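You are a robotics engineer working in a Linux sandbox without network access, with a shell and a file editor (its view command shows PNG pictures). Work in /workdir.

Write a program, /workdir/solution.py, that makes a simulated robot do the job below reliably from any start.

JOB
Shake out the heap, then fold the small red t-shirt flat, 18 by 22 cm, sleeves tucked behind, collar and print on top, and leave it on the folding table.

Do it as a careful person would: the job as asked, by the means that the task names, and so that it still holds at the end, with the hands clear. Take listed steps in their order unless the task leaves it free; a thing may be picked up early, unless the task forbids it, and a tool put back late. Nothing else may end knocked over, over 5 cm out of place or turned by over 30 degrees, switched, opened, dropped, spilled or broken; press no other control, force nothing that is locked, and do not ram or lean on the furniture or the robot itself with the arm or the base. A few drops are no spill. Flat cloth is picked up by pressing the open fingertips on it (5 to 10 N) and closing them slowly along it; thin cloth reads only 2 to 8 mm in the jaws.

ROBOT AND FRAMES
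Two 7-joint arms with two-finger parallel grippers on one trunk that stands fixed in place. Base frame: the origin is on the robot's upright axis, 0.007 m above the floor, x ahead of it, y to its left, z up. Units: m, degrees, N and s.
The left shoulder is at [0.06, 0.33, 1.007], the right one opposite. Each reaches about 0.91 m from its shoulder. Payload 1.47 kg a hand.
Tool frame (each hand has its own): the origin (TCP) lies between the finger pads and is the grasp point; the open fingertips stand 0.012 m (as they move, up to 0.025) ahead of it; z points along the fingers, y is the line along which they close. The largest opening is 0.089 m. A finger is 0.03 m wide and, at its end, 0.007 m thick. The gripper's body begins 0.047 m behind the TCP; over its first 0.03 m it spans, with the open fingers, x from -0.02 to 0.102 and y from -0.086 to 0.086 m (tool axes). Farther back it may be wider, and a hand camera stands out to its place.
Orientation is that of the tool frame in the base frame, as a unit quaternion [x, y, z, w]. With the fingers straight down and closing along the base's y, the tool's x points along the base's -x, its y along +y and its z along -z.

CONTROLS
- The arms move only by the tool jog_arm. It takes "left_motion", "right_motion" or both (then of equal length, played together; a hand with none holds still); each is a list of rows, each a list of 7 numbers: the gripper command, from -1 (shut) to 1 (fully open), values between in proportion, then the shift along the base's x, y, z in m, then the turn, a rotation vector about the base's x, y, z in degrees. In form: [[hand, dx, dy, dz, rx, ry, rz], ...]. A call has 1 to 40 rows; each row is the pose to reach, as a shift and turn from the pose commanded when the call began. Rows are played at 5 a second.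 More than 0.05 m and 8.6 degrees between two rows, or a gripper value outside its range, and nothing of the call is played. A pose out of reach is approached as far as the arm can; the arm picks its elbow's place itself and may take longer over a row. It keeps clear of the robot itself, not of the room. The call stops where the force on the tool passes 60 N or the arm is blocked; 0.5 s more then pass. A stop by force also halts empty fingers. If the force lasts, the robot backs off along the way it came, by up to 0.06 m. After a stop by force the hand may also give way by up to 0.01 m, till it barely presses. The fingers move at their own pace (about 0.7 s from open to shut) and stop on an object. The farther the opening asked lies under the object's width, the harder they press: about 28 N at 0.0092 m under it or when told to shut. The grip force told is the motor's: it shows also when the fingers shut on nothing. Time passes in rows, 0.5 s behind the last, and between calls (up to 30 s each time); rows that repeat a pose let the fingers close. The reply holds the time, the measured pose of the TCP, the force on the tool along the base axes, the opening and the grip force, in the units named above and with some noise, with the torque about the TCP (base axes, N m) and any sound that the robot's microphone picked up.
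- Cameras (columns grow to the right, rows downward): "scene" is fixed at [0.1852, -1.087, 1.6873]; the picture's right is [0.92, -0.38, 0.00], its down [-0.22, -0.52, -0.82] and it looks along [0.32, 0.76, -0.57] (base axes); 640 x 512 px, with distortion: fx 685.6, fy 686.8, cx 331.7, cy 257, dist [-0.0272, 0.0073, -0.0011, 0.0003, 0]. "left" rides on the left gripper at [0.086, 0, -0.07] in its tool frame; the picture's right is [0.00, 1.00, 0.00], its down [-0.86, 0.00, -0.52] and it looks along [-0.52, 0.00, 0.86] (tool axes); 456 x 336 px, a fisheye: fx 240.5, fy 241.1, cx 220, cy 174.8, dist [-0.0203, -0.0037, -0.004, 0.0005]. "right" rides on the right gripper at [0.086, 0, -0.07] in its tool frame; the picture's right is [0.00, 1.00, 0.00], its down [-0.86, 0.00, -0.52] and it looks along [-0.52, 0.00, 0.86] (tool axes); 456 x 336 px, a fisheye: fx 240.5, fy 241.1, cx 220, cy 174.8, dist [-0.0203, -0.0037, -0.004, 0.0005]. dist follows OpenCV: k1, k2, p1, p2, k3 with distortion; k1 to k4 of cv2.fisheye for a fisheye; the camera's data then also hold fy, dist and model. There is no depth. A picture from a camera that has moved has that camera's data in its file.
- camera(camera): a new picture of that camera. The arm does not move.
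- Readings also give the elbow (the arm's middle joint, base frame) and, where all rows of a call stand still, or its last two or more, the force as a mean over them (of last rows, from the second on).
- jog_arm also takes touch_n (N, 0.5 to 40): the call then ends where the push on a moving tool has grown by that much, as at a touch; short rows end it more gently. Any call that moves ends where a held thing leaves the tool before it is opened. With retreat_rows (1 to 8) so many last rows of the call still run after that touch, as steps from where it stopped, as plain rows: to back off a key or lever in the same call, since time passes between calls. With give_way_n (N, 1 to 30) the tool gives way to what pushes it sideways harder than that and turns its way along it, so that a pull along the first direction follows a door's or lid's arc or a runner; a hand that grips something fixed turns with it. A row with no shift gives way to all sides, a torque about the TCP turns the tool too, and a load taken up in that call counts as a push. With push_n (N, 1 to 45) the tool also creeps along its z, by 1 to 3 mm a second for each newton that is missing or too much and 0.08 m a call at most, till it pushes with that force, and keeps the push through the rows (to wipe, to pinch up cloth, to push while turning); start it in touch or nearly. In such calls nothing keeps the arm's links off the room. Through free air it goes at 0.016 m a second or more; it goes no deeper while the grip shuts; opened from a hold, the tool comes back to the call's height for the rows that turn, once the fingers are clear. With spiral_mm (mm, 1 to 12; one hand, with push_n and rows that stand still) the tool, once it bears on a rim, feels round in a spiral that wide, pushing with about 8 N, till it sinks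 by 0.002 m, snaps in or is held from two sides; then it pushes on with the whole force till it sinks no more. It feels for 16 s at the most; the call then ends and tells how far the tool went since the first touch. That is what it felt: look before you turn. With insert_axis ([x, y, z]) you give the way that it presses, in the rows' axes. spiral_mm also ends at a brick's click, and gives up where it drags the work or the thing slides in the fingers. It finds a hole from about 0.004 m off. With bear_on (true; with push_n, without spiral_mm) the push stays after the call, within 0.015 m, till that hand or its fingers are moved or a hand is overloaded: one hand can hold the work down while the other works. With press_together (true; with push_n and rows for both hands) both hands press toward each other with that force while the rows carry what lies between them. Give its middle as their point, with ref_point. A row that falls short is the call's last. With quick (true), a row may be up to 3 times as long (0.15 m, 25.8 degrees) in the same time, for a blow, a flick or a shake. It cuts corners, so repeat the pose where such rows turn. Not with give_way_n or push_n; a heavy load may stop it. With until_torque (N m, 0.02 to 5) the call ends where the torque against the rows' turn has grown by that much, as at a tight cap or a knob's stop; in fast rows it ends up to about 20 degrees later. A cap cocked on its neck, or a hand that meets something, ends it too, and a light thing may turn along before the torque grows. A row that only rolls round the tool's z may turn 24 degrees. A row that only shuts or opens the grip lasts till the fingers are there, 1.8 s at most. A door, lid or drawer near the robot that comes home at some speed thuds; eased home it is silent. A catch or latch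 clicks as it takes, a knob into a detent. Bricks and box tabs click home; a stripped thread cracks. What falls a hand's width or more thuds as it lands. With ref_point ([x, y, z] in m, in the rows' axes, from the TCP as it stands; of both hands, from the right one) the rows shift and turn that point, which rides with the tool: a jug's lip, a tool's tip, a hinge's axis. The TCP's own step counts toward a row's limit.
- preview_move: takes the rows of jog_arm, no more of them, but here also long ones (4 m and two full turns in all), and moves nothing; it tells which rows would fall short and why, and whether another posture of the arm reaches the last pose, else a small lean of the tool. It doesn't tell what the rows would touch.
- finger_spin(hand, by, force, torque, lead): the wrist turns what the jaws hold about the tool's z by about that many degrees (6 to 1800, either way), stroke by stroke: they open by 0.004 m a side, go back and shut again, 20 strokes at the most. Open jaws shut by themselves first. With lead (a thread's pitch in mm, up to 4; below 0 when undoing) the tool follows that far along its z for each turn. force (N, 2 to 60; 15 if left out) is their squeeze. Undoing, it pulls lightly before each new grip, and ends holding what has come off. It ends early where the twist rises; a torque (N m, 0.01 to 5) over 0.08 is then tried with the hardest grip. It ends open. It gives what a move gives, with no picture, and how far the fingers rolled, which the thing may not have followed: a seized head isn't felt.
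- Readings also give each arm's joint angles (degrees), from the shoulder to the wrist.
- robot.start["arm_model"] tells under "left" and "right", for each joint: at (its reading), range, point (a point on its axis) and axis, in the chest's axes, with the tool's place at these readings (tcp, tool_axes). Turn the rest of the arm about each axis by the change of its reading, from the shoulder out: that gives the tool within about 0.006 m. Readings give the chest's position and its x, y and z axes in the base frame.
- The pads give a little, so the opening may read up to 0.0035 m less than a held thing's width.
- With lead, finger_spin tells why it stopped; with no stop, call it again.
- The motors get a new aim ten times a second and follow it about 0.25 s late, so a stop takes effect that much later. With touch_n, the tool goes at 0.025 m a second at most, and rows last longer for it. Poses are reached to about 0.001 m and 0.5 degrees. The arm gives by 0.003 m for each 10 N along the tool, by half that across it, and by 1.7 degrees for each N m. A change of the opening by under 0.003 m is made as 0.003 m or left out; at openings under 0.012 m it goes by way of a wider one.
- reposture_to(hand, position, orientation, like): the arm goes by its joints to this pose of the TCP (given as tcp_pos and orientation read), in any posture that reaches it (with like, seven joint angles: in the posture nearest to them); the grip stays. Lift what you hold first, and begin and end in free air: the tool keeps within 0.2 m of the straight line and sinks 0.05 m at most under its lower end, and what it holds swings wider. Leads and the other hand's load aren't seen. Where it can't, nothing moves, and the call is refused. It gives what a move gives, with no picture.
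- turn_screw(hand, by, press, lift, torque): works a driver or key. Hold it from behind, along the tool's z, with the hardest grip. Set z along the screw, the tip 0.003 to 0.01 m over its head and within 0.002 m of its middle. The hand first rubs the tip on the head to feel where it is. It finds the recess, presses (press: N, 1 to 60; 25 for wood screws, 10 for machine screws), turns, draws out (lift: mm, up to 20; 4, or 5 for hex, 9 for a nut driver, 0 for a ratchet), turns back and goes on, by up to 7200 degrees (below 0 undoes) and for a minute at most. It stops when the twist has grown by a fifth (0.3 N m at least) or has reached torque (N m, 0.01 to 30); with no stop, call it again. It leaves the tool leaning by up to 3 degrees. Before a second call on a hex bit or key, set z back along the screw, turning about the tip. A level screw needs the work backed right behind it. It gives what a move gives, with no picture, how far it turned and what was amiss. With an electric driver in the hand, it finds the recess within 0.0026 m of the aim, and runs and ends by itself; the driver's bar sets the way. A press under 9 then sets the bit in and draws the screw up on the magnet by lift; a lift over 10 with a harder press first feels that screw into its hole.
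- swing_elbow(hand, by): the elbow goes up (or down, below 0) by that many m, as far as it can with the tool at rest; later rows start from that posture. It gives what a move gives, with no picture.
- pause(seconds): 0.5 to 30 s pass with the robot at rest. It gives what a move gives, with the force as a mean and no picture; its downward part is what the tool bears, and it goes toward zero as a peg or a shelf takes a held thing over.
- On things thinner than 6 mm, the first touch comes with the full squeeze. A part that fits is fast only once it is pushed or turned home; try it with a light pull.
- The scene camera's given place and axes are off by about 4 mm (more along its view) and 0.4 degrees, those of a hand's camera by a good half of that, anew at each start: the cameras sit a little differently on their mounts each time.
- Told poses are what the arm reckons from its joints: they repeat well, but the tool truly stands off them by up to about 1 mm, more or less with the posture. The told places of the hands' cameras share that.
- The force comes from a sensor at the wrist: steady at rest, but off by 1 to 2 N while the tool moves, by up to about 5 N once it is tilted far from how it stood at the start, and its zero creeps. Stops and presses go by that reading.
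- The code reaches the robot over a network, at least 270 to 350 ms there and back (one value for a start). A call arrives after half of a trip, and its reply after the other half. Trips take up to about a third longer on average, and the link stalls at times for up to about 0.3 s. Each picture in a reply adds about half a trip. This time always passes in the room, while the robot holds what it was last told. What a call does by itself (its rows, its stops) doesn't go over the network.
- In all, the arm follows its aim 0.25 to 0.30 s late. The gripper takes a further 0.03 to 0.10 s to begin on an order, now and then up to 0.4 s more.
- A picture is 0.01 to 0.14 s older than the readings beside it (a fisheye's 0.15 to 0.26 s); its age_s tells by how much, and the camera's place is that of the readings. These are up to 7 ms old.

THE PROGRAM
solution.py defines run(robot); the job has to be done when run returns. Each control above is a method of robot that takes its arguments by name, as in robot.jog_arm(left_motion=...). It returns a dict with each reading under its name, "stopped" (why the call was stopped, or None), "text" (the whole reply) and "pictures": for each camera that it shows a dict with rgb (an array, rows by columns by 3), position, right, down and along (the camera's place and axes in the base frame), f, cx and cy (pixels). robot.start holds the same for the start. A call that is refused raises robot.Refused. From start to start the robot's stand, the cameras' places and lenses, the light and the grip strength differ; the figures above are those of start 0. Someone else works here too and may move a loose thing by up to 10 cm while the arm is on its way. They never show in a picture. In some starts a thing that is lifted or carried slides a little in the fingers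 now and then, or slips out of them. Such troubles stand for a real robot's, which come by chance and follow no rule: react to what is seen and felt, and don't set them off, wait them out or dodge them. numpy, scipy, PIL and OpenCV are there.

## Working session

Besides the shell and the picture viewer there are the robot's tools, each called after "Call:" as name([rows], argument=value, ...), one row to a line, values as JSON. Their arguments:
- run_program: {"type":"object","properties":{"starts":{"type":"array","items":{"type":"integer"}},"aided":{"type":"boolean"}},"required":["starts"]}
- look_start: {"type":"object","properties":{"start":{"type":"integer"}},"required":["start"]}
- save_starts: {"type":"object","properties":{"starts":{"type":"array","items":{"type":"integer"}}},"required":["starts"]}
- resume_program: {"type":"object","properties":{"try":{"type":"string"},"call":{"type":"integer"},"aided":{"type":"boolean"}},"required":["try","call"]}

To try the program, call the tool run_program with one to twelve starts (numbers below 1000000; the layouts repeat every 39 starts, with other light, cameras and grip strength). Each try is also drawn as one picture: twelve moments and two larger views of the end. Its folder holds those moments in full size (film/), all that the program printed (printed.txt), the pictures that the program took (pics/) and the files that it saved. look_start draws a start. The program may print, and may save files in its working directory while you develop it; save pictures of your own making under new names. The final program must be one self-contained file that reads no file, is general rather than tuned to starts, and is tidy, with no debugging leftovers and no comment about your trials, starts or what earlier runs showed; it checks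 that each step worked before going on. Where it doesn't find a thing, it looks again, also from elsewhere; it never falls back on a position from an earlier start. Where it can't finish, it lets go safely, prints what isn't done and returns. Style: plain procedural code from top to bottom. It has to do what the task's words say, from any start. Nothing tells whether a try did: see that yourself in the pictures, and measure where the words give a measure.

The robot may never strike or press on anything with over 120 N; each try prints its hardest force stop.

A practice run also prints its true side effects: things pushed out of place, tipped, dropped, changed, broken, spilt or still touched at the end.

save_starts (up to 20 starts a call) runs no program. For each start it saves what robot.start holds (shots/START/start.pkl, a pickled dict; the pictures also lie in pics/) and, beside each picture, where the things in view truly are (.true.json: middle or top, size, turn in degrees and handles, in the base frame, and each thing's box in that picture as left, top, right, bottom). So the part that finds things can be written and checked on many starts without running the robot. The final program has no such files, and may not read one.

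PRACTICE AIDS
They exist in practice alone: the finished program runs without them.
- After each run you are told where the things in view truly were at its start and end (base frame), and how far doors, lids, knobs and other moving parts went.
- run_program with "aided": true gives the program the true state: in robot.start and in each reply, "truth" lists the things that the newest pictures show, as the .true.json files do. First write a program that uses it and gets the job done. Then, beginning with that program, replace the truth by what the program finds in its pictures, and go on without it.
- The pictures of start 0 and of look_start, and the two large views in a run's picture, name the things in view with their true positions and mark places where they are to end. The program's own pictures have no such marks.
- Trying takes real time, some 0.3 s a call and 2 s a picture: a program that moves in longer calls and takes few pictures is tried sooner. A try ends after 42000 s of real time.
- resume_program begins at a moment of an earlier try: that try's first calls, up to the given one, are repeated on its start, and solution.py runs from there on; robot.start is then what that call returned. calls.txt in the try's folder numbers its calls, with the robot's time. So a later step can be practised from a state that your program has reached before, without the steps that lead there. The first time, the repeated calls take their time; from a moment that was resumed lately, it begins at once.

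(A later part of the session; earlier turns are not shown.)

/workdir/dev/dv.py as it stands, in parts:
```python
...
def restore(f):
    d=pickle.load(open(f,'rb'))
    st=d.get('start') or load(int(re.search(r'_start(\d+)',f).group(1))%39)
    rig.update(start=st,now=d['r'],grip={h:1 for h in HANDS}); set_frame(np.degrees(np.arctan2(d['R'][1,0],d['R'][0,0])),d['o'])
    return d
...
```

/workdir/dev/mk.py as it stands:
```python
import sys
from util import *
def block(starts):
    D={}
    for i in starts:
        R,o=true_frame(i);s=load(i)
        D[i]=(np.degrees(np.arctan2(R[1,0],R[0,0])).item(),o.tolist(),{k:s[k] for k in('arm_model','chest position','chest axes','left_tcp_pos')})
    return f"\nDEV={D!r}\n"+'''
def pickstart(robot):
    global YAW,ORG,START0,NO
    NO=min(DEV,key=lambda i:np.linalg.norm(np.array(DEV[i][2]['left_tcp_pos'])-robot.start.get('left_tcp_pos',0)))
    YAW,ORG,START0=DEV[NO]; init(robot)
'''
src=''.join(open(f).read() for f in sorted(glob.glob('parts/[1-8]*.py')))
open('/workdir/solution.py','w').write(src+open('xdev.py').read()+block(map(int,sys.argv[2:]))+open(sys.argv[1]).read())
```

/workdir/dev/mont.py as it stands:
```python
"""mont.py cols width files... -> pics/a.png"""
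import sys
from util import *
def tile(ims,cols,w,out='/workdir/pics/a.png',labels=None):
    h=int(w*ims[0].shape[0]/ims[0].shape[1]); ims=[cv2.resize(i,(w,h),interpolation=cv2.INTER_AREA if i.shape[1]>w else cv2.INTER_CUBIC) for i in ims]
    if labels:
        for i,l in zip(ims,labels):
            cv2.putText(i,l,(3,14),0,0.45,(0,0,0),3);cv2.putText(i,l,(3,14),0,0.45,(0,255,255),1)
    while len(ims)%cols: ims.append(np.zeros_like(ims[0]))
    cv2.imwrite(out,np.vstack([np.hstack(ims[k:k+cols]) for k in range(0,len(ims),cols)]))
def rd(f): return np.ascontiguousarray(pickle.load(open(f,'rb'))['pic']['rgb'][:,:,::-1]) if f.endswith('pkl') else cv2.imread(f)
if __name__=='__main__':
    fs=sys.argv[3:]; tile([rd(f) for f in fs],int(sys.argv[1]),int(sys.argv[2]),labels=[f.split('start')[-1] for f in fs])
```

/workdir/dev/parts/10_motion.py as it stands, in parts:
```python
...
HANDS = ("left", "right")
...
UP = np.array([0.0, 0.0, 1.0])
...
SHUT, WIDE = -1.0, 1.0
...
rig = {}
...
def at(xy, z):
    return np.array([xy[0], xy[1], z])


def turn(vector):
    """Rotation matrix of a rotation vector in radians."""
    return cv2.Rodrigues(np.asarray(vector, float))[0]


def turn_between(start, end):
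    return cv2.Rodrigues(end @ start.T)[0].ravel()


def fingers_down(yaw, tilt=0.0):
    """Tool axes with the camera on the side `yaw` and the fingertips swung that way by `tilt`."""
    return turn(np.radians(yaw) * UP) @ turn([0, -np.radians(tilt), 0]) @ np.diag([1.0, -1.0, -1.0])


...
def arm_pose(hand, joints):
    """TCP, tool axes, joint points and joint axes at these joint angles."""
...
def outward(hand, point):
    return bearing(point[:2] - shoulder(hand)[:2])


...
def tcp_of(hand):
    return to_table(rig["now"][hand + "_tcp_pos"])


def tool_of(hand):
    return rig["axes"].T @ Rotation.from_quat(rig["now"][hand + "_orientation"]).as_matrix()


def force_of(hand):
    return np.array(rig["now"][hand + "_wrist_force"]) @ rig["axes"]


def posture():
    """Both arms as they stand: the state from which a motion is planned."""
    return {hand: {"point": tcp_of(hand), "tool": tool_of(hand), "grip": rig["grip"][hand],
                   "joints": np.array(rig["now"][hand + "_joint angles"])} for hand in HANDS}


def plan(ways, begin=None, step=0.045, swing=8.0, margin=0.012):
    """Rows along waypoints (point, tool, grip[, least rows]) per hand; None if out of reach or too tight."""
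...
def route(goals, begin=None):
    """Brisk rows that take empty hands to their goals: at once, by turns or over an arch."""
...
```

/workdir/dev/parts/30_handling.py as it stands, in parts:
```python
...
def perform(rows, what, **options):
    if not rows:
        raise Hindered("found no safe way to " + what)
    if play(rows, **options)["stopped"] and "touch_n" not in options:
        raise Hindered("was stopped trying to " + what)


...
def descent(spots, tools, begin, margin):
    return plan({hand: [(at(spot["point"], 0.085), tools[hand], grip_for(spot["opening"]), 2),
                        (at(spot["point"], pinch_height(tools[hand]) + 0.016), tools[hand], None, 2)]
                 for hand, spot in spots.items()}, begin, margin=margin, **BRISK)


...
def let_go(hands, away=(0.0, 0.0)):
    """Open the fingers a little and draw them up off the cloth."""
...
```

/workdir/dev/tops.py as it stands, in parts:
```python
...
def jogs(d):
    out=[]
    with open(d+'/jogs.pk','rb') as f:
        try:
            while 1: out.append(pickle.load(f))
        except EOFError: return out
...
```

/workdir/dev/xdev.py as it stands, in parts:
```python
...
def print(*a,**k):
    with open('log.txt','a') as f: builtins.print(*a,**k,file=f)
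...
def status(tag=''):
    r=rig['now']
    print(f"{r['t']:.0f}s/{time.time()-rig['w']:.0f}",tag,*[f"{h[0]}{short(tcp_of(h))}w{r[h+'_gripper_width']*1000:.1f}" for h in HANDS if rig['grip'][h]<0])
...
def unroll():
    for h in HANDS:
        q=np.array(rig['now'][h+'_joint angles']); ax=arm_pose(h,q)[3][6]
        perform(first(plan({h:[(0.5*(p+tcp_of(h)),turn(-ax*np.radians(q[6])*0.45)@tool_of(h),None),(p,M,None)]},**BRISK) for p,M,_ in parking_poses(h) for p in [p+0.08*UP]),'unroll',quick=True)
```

View /workdir/pics/a.png

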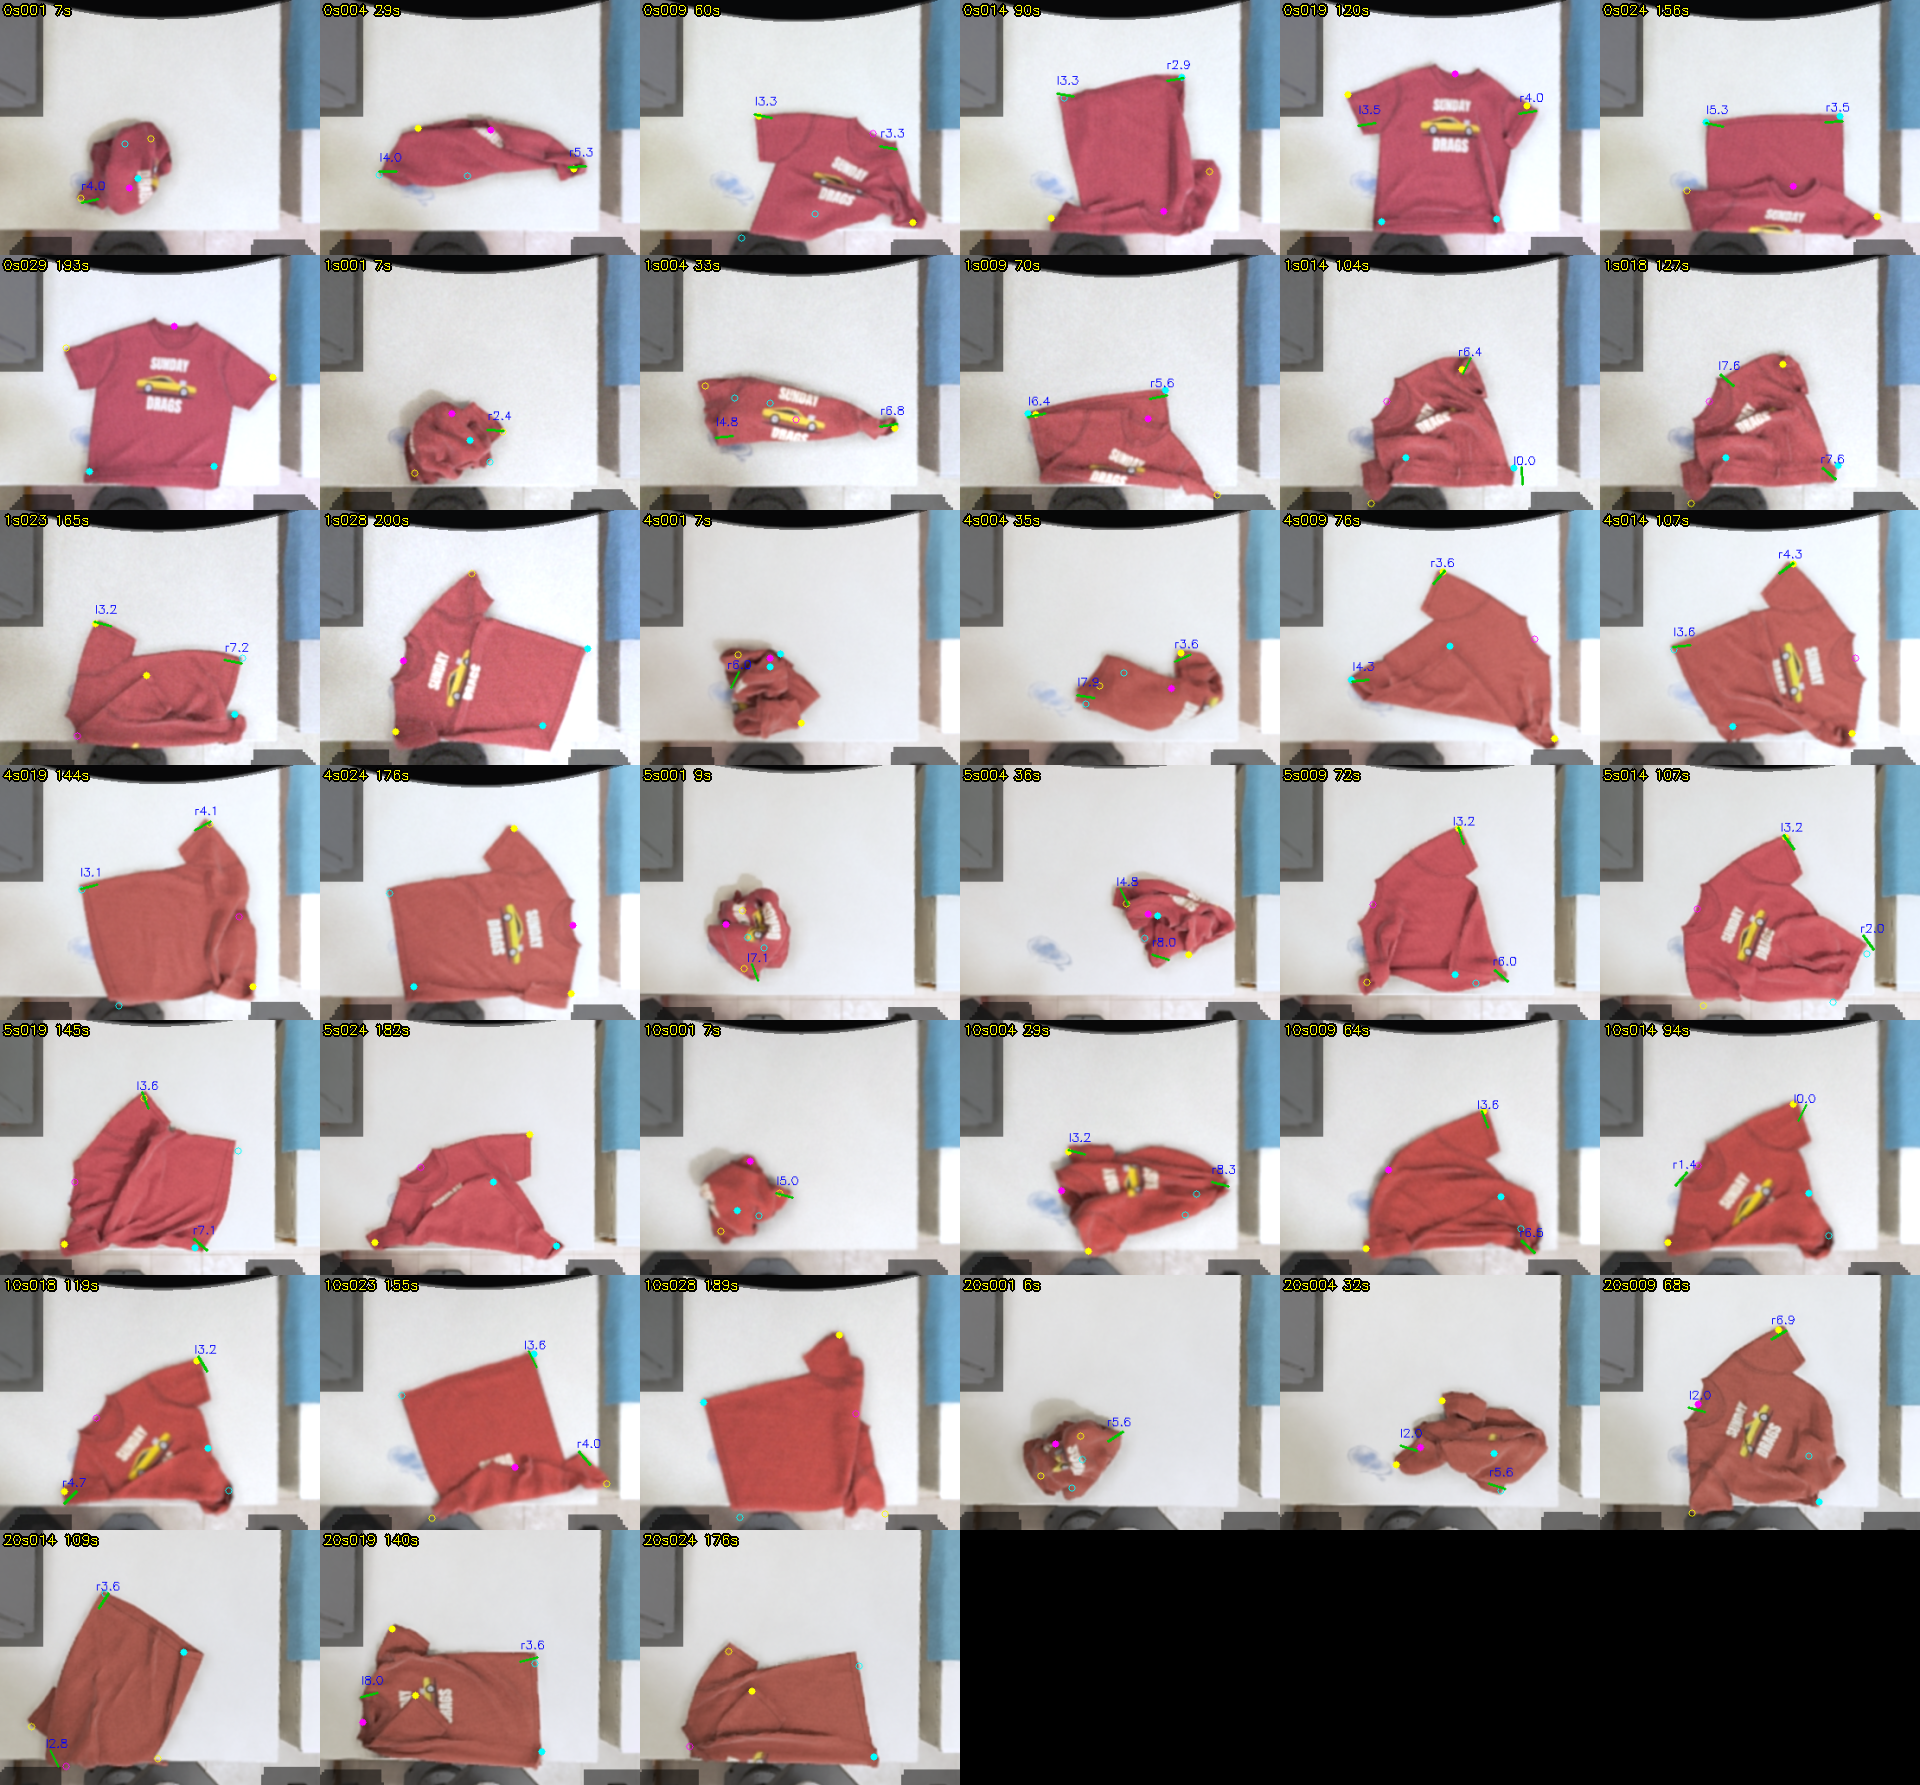

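```bash
cd /workdir/dev && python3 tops.py 7 270 011_start{2,11,6} && cp ../pics/a.png ../pics/b.png && python3 mont.py 6 315 ../runs/011_start2/s0{08,13,18,23,25}* ../runs/011_start6/s02{3,5}* ../runs/011_start11/s0{08,13,22,24}* ../runs/011_start10/s027* && python3 -c "
import cv2,numpy as np
cv2.imwrite('../pics/a.png',np.vstack([cv2.imread('../pics/b.png'),cv2.imread('../pics/a.png')]))"
```

```text
(no output)
```

View /workdir/pics/a.png

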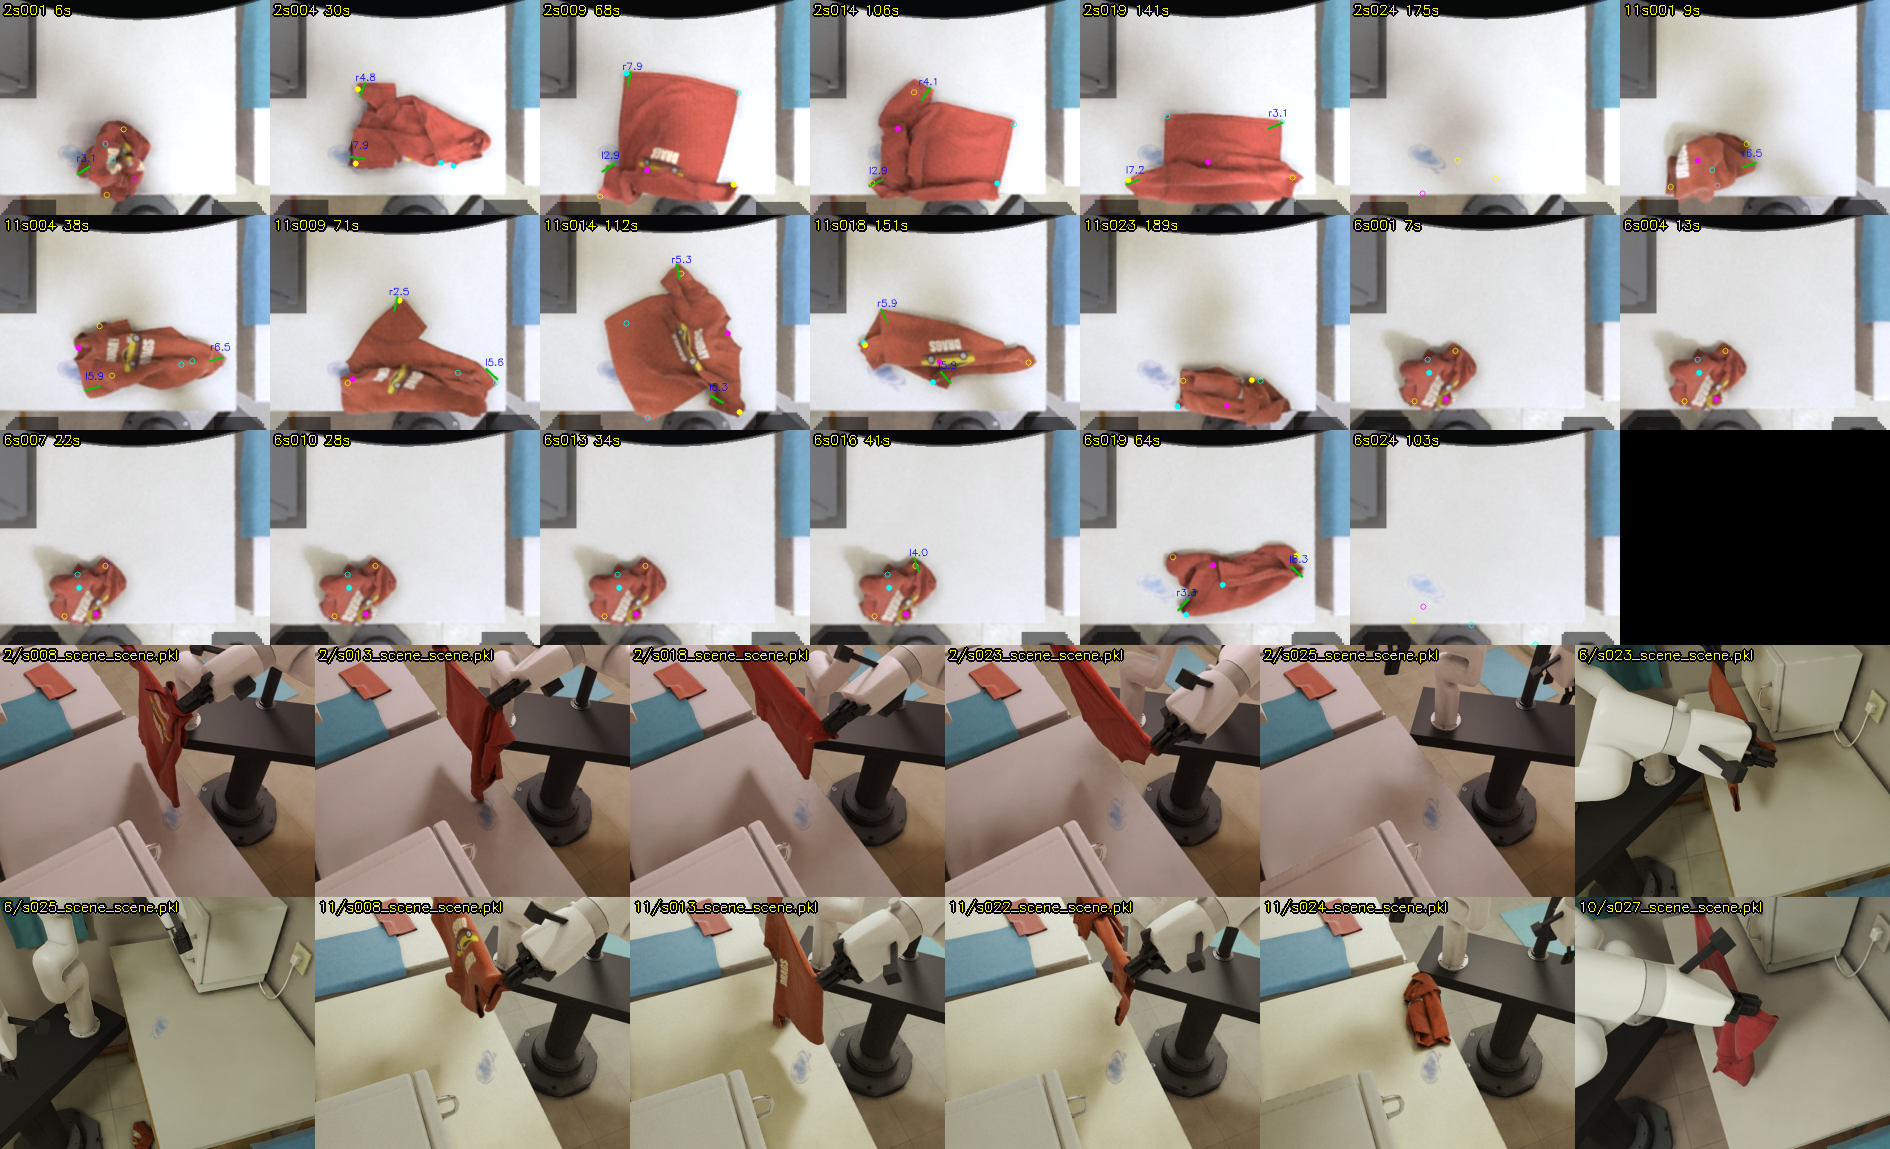

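```bash
cd /workdir/dev && cat > e10.py <<'E'
def run(robot):
    pickstart(robot); unroll()
    P={'left':np.array([0.1,0.0]),'right':np.array([0.15,-0.27])}
    for kw in (dict(),dict(insert_axis=[0,0,-1])):
        T={h:fingers_down(outward(h,P[h]),45) for h in HANDS}
        perform(route({h:(at(P[h],0.2),T[h],0) for h in HANDS}),'x',quick=True)
        perform(descent({h:dict(point=P[h],opening=0.04) for h in HANDS},T,posture(),0),'x',quick=True)
        print([tcp_of(h) for h in HANDS],rig['now']['t'])
        closing={h:[(None,None,None,5),(tcp_of(h)+0.001*UP,None,SHUT,5),(None,None,SHUT)] for h in HANDS}
        try: perform(plan(closing,margin=0),'p',push_n=8,**kw)
        except robot.Refused as e: print('refused',e)
        status(); print([force_of(h) for h in HANDS]); let_go(HANDS); status()
E
python3 mk.py e10.py 0; cat > t9.py <<'E'
from tops import *
np.set_printoptions(precision=1,suppress=True,linewidth=170)
def track(h,q,rows,p0,M0,gain,mode):
    q=np.array(q,float); lp,lM=p0,M0
    for r in rows+rows[-1:]*mode[1]:
        p=p0+np.array(r[1:4])@rig['axes']; M=turn(np.radians(r[4:])@rig['axes'])@M0
        for s in(0.5,1):
            P=lp+s*(p-lp); MM=turn(s*turn_between(lM,M))@lM
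            q=q-gain*np.array(mode[0])*q/2*(1 if mode[2]==0 else np.linalg.norm(p-lp)/0.08)
            for _ in range(3):
                tcp,now,pts,ax=arm_pose(h,q); e=np.r_[P-tcp,0.3*turn_between(now,MM)]; J=np.vstack([np.cross(ax,tcp-pts).T,0.3*ax.T]); q=q+np.degrees(J.T@np.linalg.solve(J@J.T+1e-4*np.eye(6),e))
        lp,lM=p,M
    return q
D=[]
for s in (0,2,5,6,10,11,20):
    d=f'../runs/011_start{s}'; restore(sorted(glob.glob(d+'/s001*'))[0])
    for a,k,b in jogs(d):
        if b['stopped'] or 'push_n' in k: continue
        for h in HANDS:
            if h+'_motion' in k:
                rig['now']=a; E=[track(h,a[h+'_joint angles'],k[h+'_motion'],tcp_of(h),tool_of(h),g,([0,0,1,0,0,0,0],0,0))-b[h+'_joint angles'] for g in (0,0.04,0.08)]
                D.append((s,h,len(k[h+'_motion']),b['t']-a['t'],np.array(a[h+'_joint angles']),np.array(b[h+'_joint angles']),E))
E=np.abs([d[-1] for d in D]).max(2); print(np.percentile(E,[50,75,90,97,100],axis=0))
for d in [d for d in D if np.abs(d[-1][0]).max()>6][:40]: print(d[0],d[1][0],d[2],round(d[3],1),d[4][:5].round(),d[5][:5].round(),'pure',(d[5]+d[-1][0])[:3].round())
E
python3 t9.py
```

```text
[[   0.9    1.1    2.3]
 [   1.7    2.     4. ]
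 [   2.9    3.     6. ]
 [   5.6    6.7   13.1]
 [ 120.3  129.1 3746.1]]
0 l 10 3.1 [ 3.  5. 32. 86. -5.] [ 13.  16.  30. 116. -12.] pure [ 7. 16. 37.]
2 l 10 3.1 [ 26.  20.  31.  75. -22.] [ 33.  40.  20.  91. -36.] pure [29. 41. 25.]
2 l 10 4.0 [ 12.  28.  56.  72. -42.] [ 24.  44.  33.  88. -54.] pure [-96. -46. 141.]
2 l 10 3.7 [  4.  29.  60.  72. -46.] [ 14.  47.  40.  88. -60.] pure [-106.  -44.  147.]
2 l 10 3.2 [-93. -32. 115.  70.  53.] [-101.  -50.  134.   87.   67.] pure [-106.  -47.  142.]
5 r 10 2.9 [ -3.  19.  45.  77. -27.] [  2.  30.  33. 103. -33.] pure [-9. 36. 48.]
5 r 6 3.9 [ -6. -30.  37. 117.  18.] [ 18.  45.  35.  65. -54.] pure [15. 47. 41.]
10 r 10 2.8 [ 11.  18.  34.  75. -20.] [ 11.  30.  29. 102. -30.] pure [ 5. 31. 35.]
10 r 10 4.6 [ -3.  24.  59.  74. -40.] [-97. -38. 131. 100.  50.] pure [-2. 37. 50.]
11 l 10 3.0 [ 20.  22.  27.  73. -20.] [ 24.  38.  19.  94. -30.] pure [19. 39. 24.]
20 l 9 3.6 [ 60.  83.  17.  23. -35.] [ 39.  23.  39.  73. -30.] pure [33. 27. 49.]
20 l 10 3.0 [ 32.  21.  39.  74. -27.] [ 37.  32.  29. 101. -33.] pure [30. 35. 39.]
20 l 10 3.0 [ 28.  24.  39.  71. -29.] [ 29.  30.  33. 104. -33.] pure [22. 33. 42.]
20 l 10 3.9 [ 23.  29.  52.  68. -43.] [ 21.  36.  45. 101. -47.] pure [14. 42. 57.]
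```

Call:
run_program(starts=[0], aided=true)

```text
start 0: the program ran to its end; ended at 34 s after 10 calls; force stops 0; side effects: none; picture: runs/012_start0/film.png
truly, at the start (base frame, m): small red t-shirt middle [0.578, -0.111, 0.872], its own corners (two of the hem, then the upper outer ends) [[0.639, -0.105, 0.848], [0.558, -0.133, 0.883], [0.514, 0.0, 0.847], [0.651, -0.165, 0.847]], the middle of its top edge [0.537, -0.113, 0.855], 21% lying open; towel warmer door middle [0.726, 0.303, 1.045], turned to 0.0 degrees (shut 0.0, open 110.0); towel warmer switch middle [0.725, 0.154, 0.88], turned to -7.0 degrees (shut -7.0, open 7.0)
truly, at the end (base frame, m): folding table top [0.634, -0.115, 0.846], turned -91.0 degrees; small red t-shirt middle [0.578, -0.111, 0.872], its own corners (two of the hem, then the upper outer ends) [[0.639, -0.105, 0.848], [0.558, -0.133, 0.883], [0.514, 0.0, 0.847], [0.651, -0.165, 0.847]], the middle of its top edge [0.537, -0.113, 0.855], 21% lying open; towel warmer switch middle [0.725, 0.154, 0.88], turned to -7.0 degrees (shut -7.0, open 7.0); hand towel middle [0.841, -0.637, 0.848], its own corners [[1.024, -0.799, 0.852], [1.03, -0.497, 0.84], [0.667, -0.49, 0.829], [0.672, -0.778, 0.862]], 100% lying open; towel warmer cord middle [1.004, 0.006, 0.908]; towel warmer plug middle [1.033, -0.02, 1.046], turned -91.0 degrees; tumble dryer water tank middle [0.525, -0.625, 0.765], slid to 0.0 (shut 0.0, open 0.2); towel warmer door middle [0.726, 0.303, 1.045], turned to 0.0 degrees (shut 0.0, open 110.0)
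truly, parts that move: towel warmer door turns from 0 (shut) to 110 (open) degrees: 0 at the start, 0 to 0 on the way, 0 at the end; towel warmer switch turns from -7 (shut) to 7 (open) degrees: -7 at the start, -7 to -7 on the way, -7 at the end; tumble dryer water tank slides from 0 (shut) to 200 (open) mm: 0 at the start, 0 to 0 on the way, 0 at the end
```

```bash
cd /workdir; cat runs/012_start0/log.txt
```

```text
[array([0.10039795, 0.00057207, 0.0407    ]), array([ 0.15035836, -0.27087969,  0.0431    ])] 11.5
20s/14  l[0.12, -0.013, 0.026]w0.0 r[0.175, -0.273, 0.027]w0.0
[array([-2.93475347,  2.56070734,  6.9       ]), array([-1.97692321, -1.72678158,  9.        ])]
23s/16  l[0.12, -0.012, 0.148]w27.5 r[0.175, -0.273, 0.148]w27.9
[array([0.10069523, 0.00077609, 0.0439    ]), array([ 0.14984224, -0.26968653,  0.0437    ])] 26.7
30s/20  l[0.101, 0.001, 0.026]w0.0 r[0.15, -0.268, 0.027]w0.0
[array([-2.03618188,  2.67281936,  5.6       ]), array([-0.4945675 , -0.40669766,  6.4       ])]
33s/23  l[0.1, -0.0, 0.151]w27.9 r[0.149, -0.269, 0.152]w27.5
```

```bash
cd /workdir/dev; ls; wc -l parts/*.py xdev.py mk.py e9.py e10.py world.py fake.py; cat parts/10_motion.py
```

```text
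chain.py
chain2.py
chain3.py
chain4.py
dv.py
e0.py
e1.py
e10.py
e2.py
e3.py
e4.py
e5.py
e6.py
e7.py
e8.py
e9.py
fake.py
fres.py
kin.py
matplotlib_free.py
mk.py
mont.py
parts
t1.py
t2.py
t3.py
t4.py
t5.py
t6.py
t7.py
t8.py
t9.py
tops.py
util.py
world.py
xdev.py
xlib.py
  338 parts/10_motion.py
  150 parts/20_vision.py
  262 parts/30_handling.py
   50 xdev.py
   15 mk.py
   45 e9.py
   12 e10.py
   70 world.py
   37 fake.py
  979 total
import itertools

import cv2
import numpy as np
from scipy import ndimage
from scipy.spatial import cKDTree
from scipy.spatial.transform import Rotation

HANDS = ("left", "right")
OTHER = {"left": "right", "right": "left"}
SIDE = {"left": 1.0, "right": -1.0}
UP = np.array([0.0, 0.0, 1.0])

# All work is planned in the table's frame: z up from its top, x toward the wall, y to the left.
FRONT, BACK, RIGHT, LEFT = -0.20, 0.40, -0.36, 0.64
FURNITURE = np.array([
    [[FRONT, -1.5, -1.0], [1.0, 1.0, 0.0]],        # table and washer
    [[0.07, 0.205, 0.0], [1.0, 1.0, 0.35]],        # towel warmer
    [[0.025, 0.23, 0.13], [0.08, 0.26, 0.27]],     # its handle
    [[0.19, -1.5, 0.51], [1.0, 0.06, 1.0]],        # shelf with its load
    [[0.27, -1.5, 0.42], [1.0, 0.0, 0.52]],        # shelf brackets
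    [[0.33, 0.06, 0.0], [1.0, 0.25, 0.25]],        # plug and cord
    [[0.40, -1.5, -1.0], [1.0, 1.0, 2.0]],         # back wall
    [[-2.0, 0.645, -1.0], [1.0, 1.0, 2.0]],        # side wall
    [[-0.72, 0.595, 0.05], [-0.15, 0.7, 0.44]],    # towel rail
])
WRIST_REACH = 0.632
HAND_CAMERA = np.array([0.086, 0.0, -0.07])
SHUT, WIDE = -1.0, 1.0
BRISK = {"step": 0.09, "swing": 20.0}
FASTEST = {"step": 0.149, "swing": 25.5}

rig = {}


# ---------------------------------------------------------------- geometry

def unit(v):
    v = np.asarray(v, float)
    return v / (np.linalg.norm(v, axis=-1, keepdims=True) + 1e-12)


def heading(degrees):
    return np.array([np.cos(np.radians(degrees)), np.sin(np.radians(degrees))])


def bearing(v):
    return np.degrees(np.arctan2(v[1], v[0]))


def wrap(degrees):
    return (degrees + 180) % 360 - 180


def across(v):
    return np.array([-v[1], v[0]])


def at(xy, z):
    return np.array([xy[0], xy[1], z])


def turn(vector):
    """Rotation matrix of a rotation vector in radians."""
    return cv2.Rodrigues(np.asarray(vector, float))[0]


def turn_between(start, end):
    return cv2.Rodrigues(end @ start.T)[0].ravel()


def fingers_down(yaw, tilt=0.0):
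    """Tool axes with the camera on the side `yaw` and the fingertips swung that way by `tilt`."""
    return turn(np.radians(yaw) * UP) @ turn([0, -np.radians(tilt), 0]) @ np.diag([1.0, -1.0, -1.0])


def to_table(point):
    return (np.asarray(point, float) - rig["origin"]) @ rig["axes"]


def set_frame(yaw, origin):
    """Fix the table's frame and express the arm model in it."""
    rig["yaw"], rig["axes"], rig["origin"] = yaw, turn(np.radians(yaw) * UP), np.asarray(origin, float)
    start = rig["start"]
    chest, chest_axes = np.array(start["chest position"]), np.array(start["chest axes"])
    spin = chest_axes @ rig["axes"]
    for hand in HANDS:
        model = start["arm_model"][hand]
        rig[hand] = {
            "at": np.array(model["at"]),
            "range": np.array(model["range"]),
            "point": to_table(chest + np.array(model["point"]) @ chest_axes),
            "axis": unit(np.array(model["axis"]) @ spin),
            "tcp": to_table(chest + np.array(model["tcp"]) @ chest_axes),
            "tool": Rotation.from_matrix((np.array(model["tool_axes"]) @ spin).T).as_matrix(),
        }


# ---------------------------------------------------------------- arm model

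def shoulder(hand):
    return rig[hand]["point"][0]


def arm_pose(hand, joints):
    """TCP, tool axes, joint points and joint axes at these joint angles."""
    arm = rig[hand]
    spin, shift = np.eye(3), np.zeros(3)
    points, axes = np.empty((7, 3)), np.empty((7, 3))
    for i, angle in enumerate(np.radians(joints - arm["at"])):
        points[i], axes[i] = spin @ arm["point"][i] + shift, spin @ arm["axis"][i]
        spin = spin @ turn(arm["axis"][i] * angle)
        shift = points[i] - spin @ arm["point"][i]
    return spin @ arm["tcp"] + shift, spin @ arm["tool"], points, axes


def follow(hand, joints, point, tool):
    """Joint angles after a short step to a pose, or None where the arm can't take it."""
    limits = rig[hand]["range"]
    joints = joints * [1, 1, 0.92, 1, 1, 1, 1]  # the controller lets the upper arm's roll relax
    for _ in range(10):
        tcp, now, points, axes = arm_pose(hand, joints)
        error = np.concatenate([point - tcp, 0.3 * turn_between(now, tool)])
        if error @ error < 0.001 ** 2:
            inside = np.all(joints > limits[:, 0] + 2) and np.all(joints < limits[:, 1] - 2)
            return joints if inside else None
        jacobian = np.vstack([np.cross(axes, tcp - points).T, 0.3 * axes.T])
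        step = jacobian.T @ np.linalg.solve(jacobian @ jacobian.T + 1e-4 * np.eye(6), error)
        joints = joints + np.degrees(step)
    return None


def arm_balls(hand, joints):
    """Spheres (x, y, z, radius) that enclose the arm, its gripper's body and its camera."""
    tcp, tool, points, axes = arm_pose(hand, joints)
    side, root, elbow, wrist = SIDE[hand], points[0], points[3], points[4]
    upper, fore = points[2] - root, side * axes[4]
    centres = [root - 0.11 * UP, root, root - 0.07 * side * axes[1], root + 0.4 * upper - 0.04 * side * axes[1],
               root + 0.7 * upper, elbow, elbow + 0.08 * side * axes[3], wrist + 0.27 * fore + 0.04 * side * axes[3],
               wrist + 0.18 * fore, wrist + 0.09 * fore, wrist, wrist - 0.06 * side * axes[5]]
    radii = [0.06, 0.06, 0.055, 0.07, 0.055, 0.055, 0.05, 0.065, 0.045, 0.055, 0.045, 0.045]
    body = np.array([[0, 0, -0.25, 0.05], [0, 0, -0.18, 0.05], [0, 0, -0.115, 0.055], [0, 0.05, -0.07, 0.032],
                     [0, -0.05, -0.07, 0.032], [0.095, 0, -0.08, 0.025]])
    return np.vstack([np.column_stack([centres, radii]), np.column_stack([tcp + body[:, :3] @ tool.T, body[:, 3]])])


def room_gap(balls):
    centres = balls[:, None, :3]
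    outside = np.maximum(np.maximum(FURNITURE[:, 0] - centres, centres - FURNITURE[:, 1]), 0)
    return (np.linalg.norm(outside, axis=2) - balls[:, 3:]).min()


def arms_gap(one, two):
    return (np.linalg.norm(one[:, None, :3] - two[:, :3], axis=2) - one[:, 3:] - two[:, 3]).min()


def wrist_span(hand, point, tool):
    """How far from its shoulder the wrist has to be for this pose."""
    back = shoulder(hand) - point + 0.247 * tool[:, 2]
    along = back @ tool[:, 2]
    return np.hypot(along, np.sqrt(max(back @ back - along ** 2, 0)) - 0.076)


def leaned(hand, point, tool):
    """The tool axes, swung away from the shoulder just as far as it takes to reach the point."""
    axis = unit(np.cross(point - shoulder(hand), UP))
    for angle in np.radians(np.arange(0, 86, 1.5)):
        swung = turn(axis * angle) @ tool
        if wrist_span(hand, point, swung) <= WRIST_REACH:
            break
    return swung


def outward(hand, point):
    return bearing(point[:2] - shoulder(hand)[:2])


def relaxed(hand, point, yaw=None):
    """Tool axes for carrying cloth: fingers down, swung out when far from the shoulder and in when near."""
    tool = fingers_down(outward(hand, point) if yaw is None else yaw)
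    lean = np.interp(wrist_span(hand, point, tool), [0.15, 0.3, 0.42, 0.9], [-30, 0, 0, 70])
    return turn(np.radians(lean) * unit(np.cross(point - shoulder(hand), UP))) @ tool


# ---------------------------------------------------------------- motion

def grip_for(opening):
    return opening / 0.0445 - 1


def note(reply):
    rig["now"] = {**rig["now"], **reply}
    return reply


def tcp_of(hand):
    return to_table(rig["now"][hand + "_tcp_pos"])


def tool_of(hand):
    return rig["axes"].T @ Rotation.from_quat(rig["now"][hand + "_orientation"]).as_matrix()


def force_of(hand):
    return np.array(rig["now"][hand + "_wrist_force"]) @ rig["axes"]


def posture():
    """Both arms as they stand: the state from which a motion is planned."""
    return {hand: {"point": tcp_of(hand), "tool": tool_of(hand), "grip": rig["grip"][hand],
                   "joints": np.array(rig["now"][hand + "_joint angles"])} for hand in HANDS}


def plan(ways, begin=None, step=0.045, swing=8.0, margin=0.012):
    """Rows along waypoints (point, tool, grip[, least rows]) per hand; None if out of reach or too tight."""
    state = dict(begin or posture())
    balls = {hand: arm_balls(hand, state[hand]["joints"]) for hand in HANDS}
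    room = {hand: min(margin, room_gap(balls[hand]) - 0.002) for hand in ways}
    between = min(margin, arms_gap(balls["left"], balls["right"]) - 0.002)
    rows = []
    for goals in zip(*ways.values()):
        before, legs, count = dict(state), {}, 1
        for hand, (point, tool, grip, *least) in zip(ways, goals):
            shift = np.zeros(3) if point is None else point - before[hand]["point"]
            tool = before[hand]["tool"] if tool is None else tool
            if point is not None:
                tool = leaned(hand, point, tool)
            spin = turn_between(before[hand]["tool"], tool)
            legs[hand] = shift, spin, 0.0 if grip is None else grip - before[hand]["grip"]
            count = max(count, np.linalg.norm(shift) / step, np.degrees(np.linalg.norm(spin)) / swing, *least)
        count = int(np.ceil(count))
        for share in np.arange(1, count + 1) / count:
            for hand, (shift, spin, squeeze) in legs.items():
                point, tool = before[hand]["point"] + share * shift, turn(share * spin) @ before[hand]["tool"]
                joints = follow(hand, state[hand]["joints"], point, tool)
                if joints is None:
                    rig["why"] = hand, "reach", point
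                    return None
                balls[hand] = arm_balls(hand, joints)
                if room_gap(balls[hand]) < room[hand]:
                    rig["why"] = hand, "room", point
                    return None
                state[hand] = {"point": point, "tool": tool, "joints": joints,
                               "grip": before[hand]["grip"] + share * squeeze}
            if arms_gap(balls["left"], balls["right"]) < between:
                rig["why"] = "arms", point
                return None
            rows.append({**state, "moving": tuple(ways)})
    return rows


def play(rows, **options):
    """Send planned rows, forty a call; the last reply tells whether they were stopped."""
    hands = [hand for hand in HANDS if any(hand in row["moving"] for row in rows)]
    origin = posture()
    for done in range(0, len(rows), 40):
        batch = rows[done:done + 40]
        motions = {hand + "_motion": [
            [float(np.clip(row[hand]["grip"], SHUT, WIDE)),
             *(rig["axes"] @ (row[hand]["point"] - origin[hand]["point"])).tolist(),
             *np.degrees(rig["axes"] @ turn_between(origin[hand]["tool"], row[hand]["tool"])).tolist()]
            for row in batch] for hand in hands}
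        reply = note(rig["robot"].jog_arm(**motions, **options))
        origin = batch[-1]
        for hand in hands:
            rig["grip"][hand] = origin[hand]["grip"]
        if reply["stopped"]:
            break
    return reply


def together(*steps):
    """Waypoints per hand from steps that give one waypoint for each hand."""
    return {hand: [step[hand] for step in steps] for hand in steps[0]}


def chain(stages, begin=None, **pace):
    """Rows of several plans played one after the other; None if one of them fails."""
    rows = []
    for ways in stages:
        more = plan(ways, rows[-1] if rows else begin, **pace)
        if more is None:
            return None
        rows += more
    return rows


def route(goals, begin=None):
    """Brisk rows that take empty hands to their goals: at once, by turns or over an arch."""
    begin = begin or posture()
    for arch in (False, True):
        ways = {hand: [goal] for hand, goal in goals.items()}
        for hand in goals if arch else ():
            middle = at((begin[hand]["point"] + goals[hand][0]) / 2, 0.36)
            away = middle[:2] - shoulder(hand)[:2]
            middle[:2] += unit(away) * max(0.0, 0.33 - np.linalg.norm(away))
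            ways[hand].insert(0, (middle, relaxed(hand, middle), None))
        singly = [{hand: way} for hand, way in ways.items()]
        for stages in [[ways], singly, singly[::-1]][:2 * len(ways) - 1]:
            rows = chain(stages, begin, **BRISK)
            if rows:
                return rows
    return None


def first(options):
    return next(filter(None, options), None)


def roomy(rows):
    """Whether rows keep so clear of the other arm and the joints' ends that small changes won't matter."""
    for row in rows:
        balls = [arm_balls(hand, row[hand]["joints"]) for hand in HANDS]
        slack = min(np.abs(rig[hand]["range"].T - row[hand]["joints"]).min() for hand in HANDS)
        if arms_gap(*balls) < 0.025 or slack < 15:
            return False
    return True


def unwind(hand, point, tool):
    """Go to a pose by the joints, ending in the arm's plain posture; tells whether that could be done."""
    plain = min((np.array([angle, 0, 0, 90, 0, 90, 0.0]) for angle in range(-150, 151, 5)),
                key=lambda joints: np.linalg.norm(arm_pose(hand, joints)[0] - point))
    goal, state = follow(hand, plain, point, tool), posture()
    if goal is None:
        return False
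    other = arm_balls(OTHER[hand], state[OTHER[hand]]["joints"])
    gaps = [min(room_gap(balls), arms_gap(balls, other))
            for balls in (arm_balls(hand, joints) for joints in np.linspace(state[hand]["joints"], goal, 20))]
    if min(gaps) < min(0.02, gaps[0] - 0.002):
        return False
    try:
        reply = rig["robot"].reposture_to(hand=hand, position=(rig["axes"] @ point + rig["origin"]).tolist(),
                                          orientation=Rotation.from_matrix(rig["axes"] @ tool).as_quat().tolist(),
                                          like=goal.tolist())
    except rig["robot"].Refused:
        return False
    return not note(reply)["stopped"]
```

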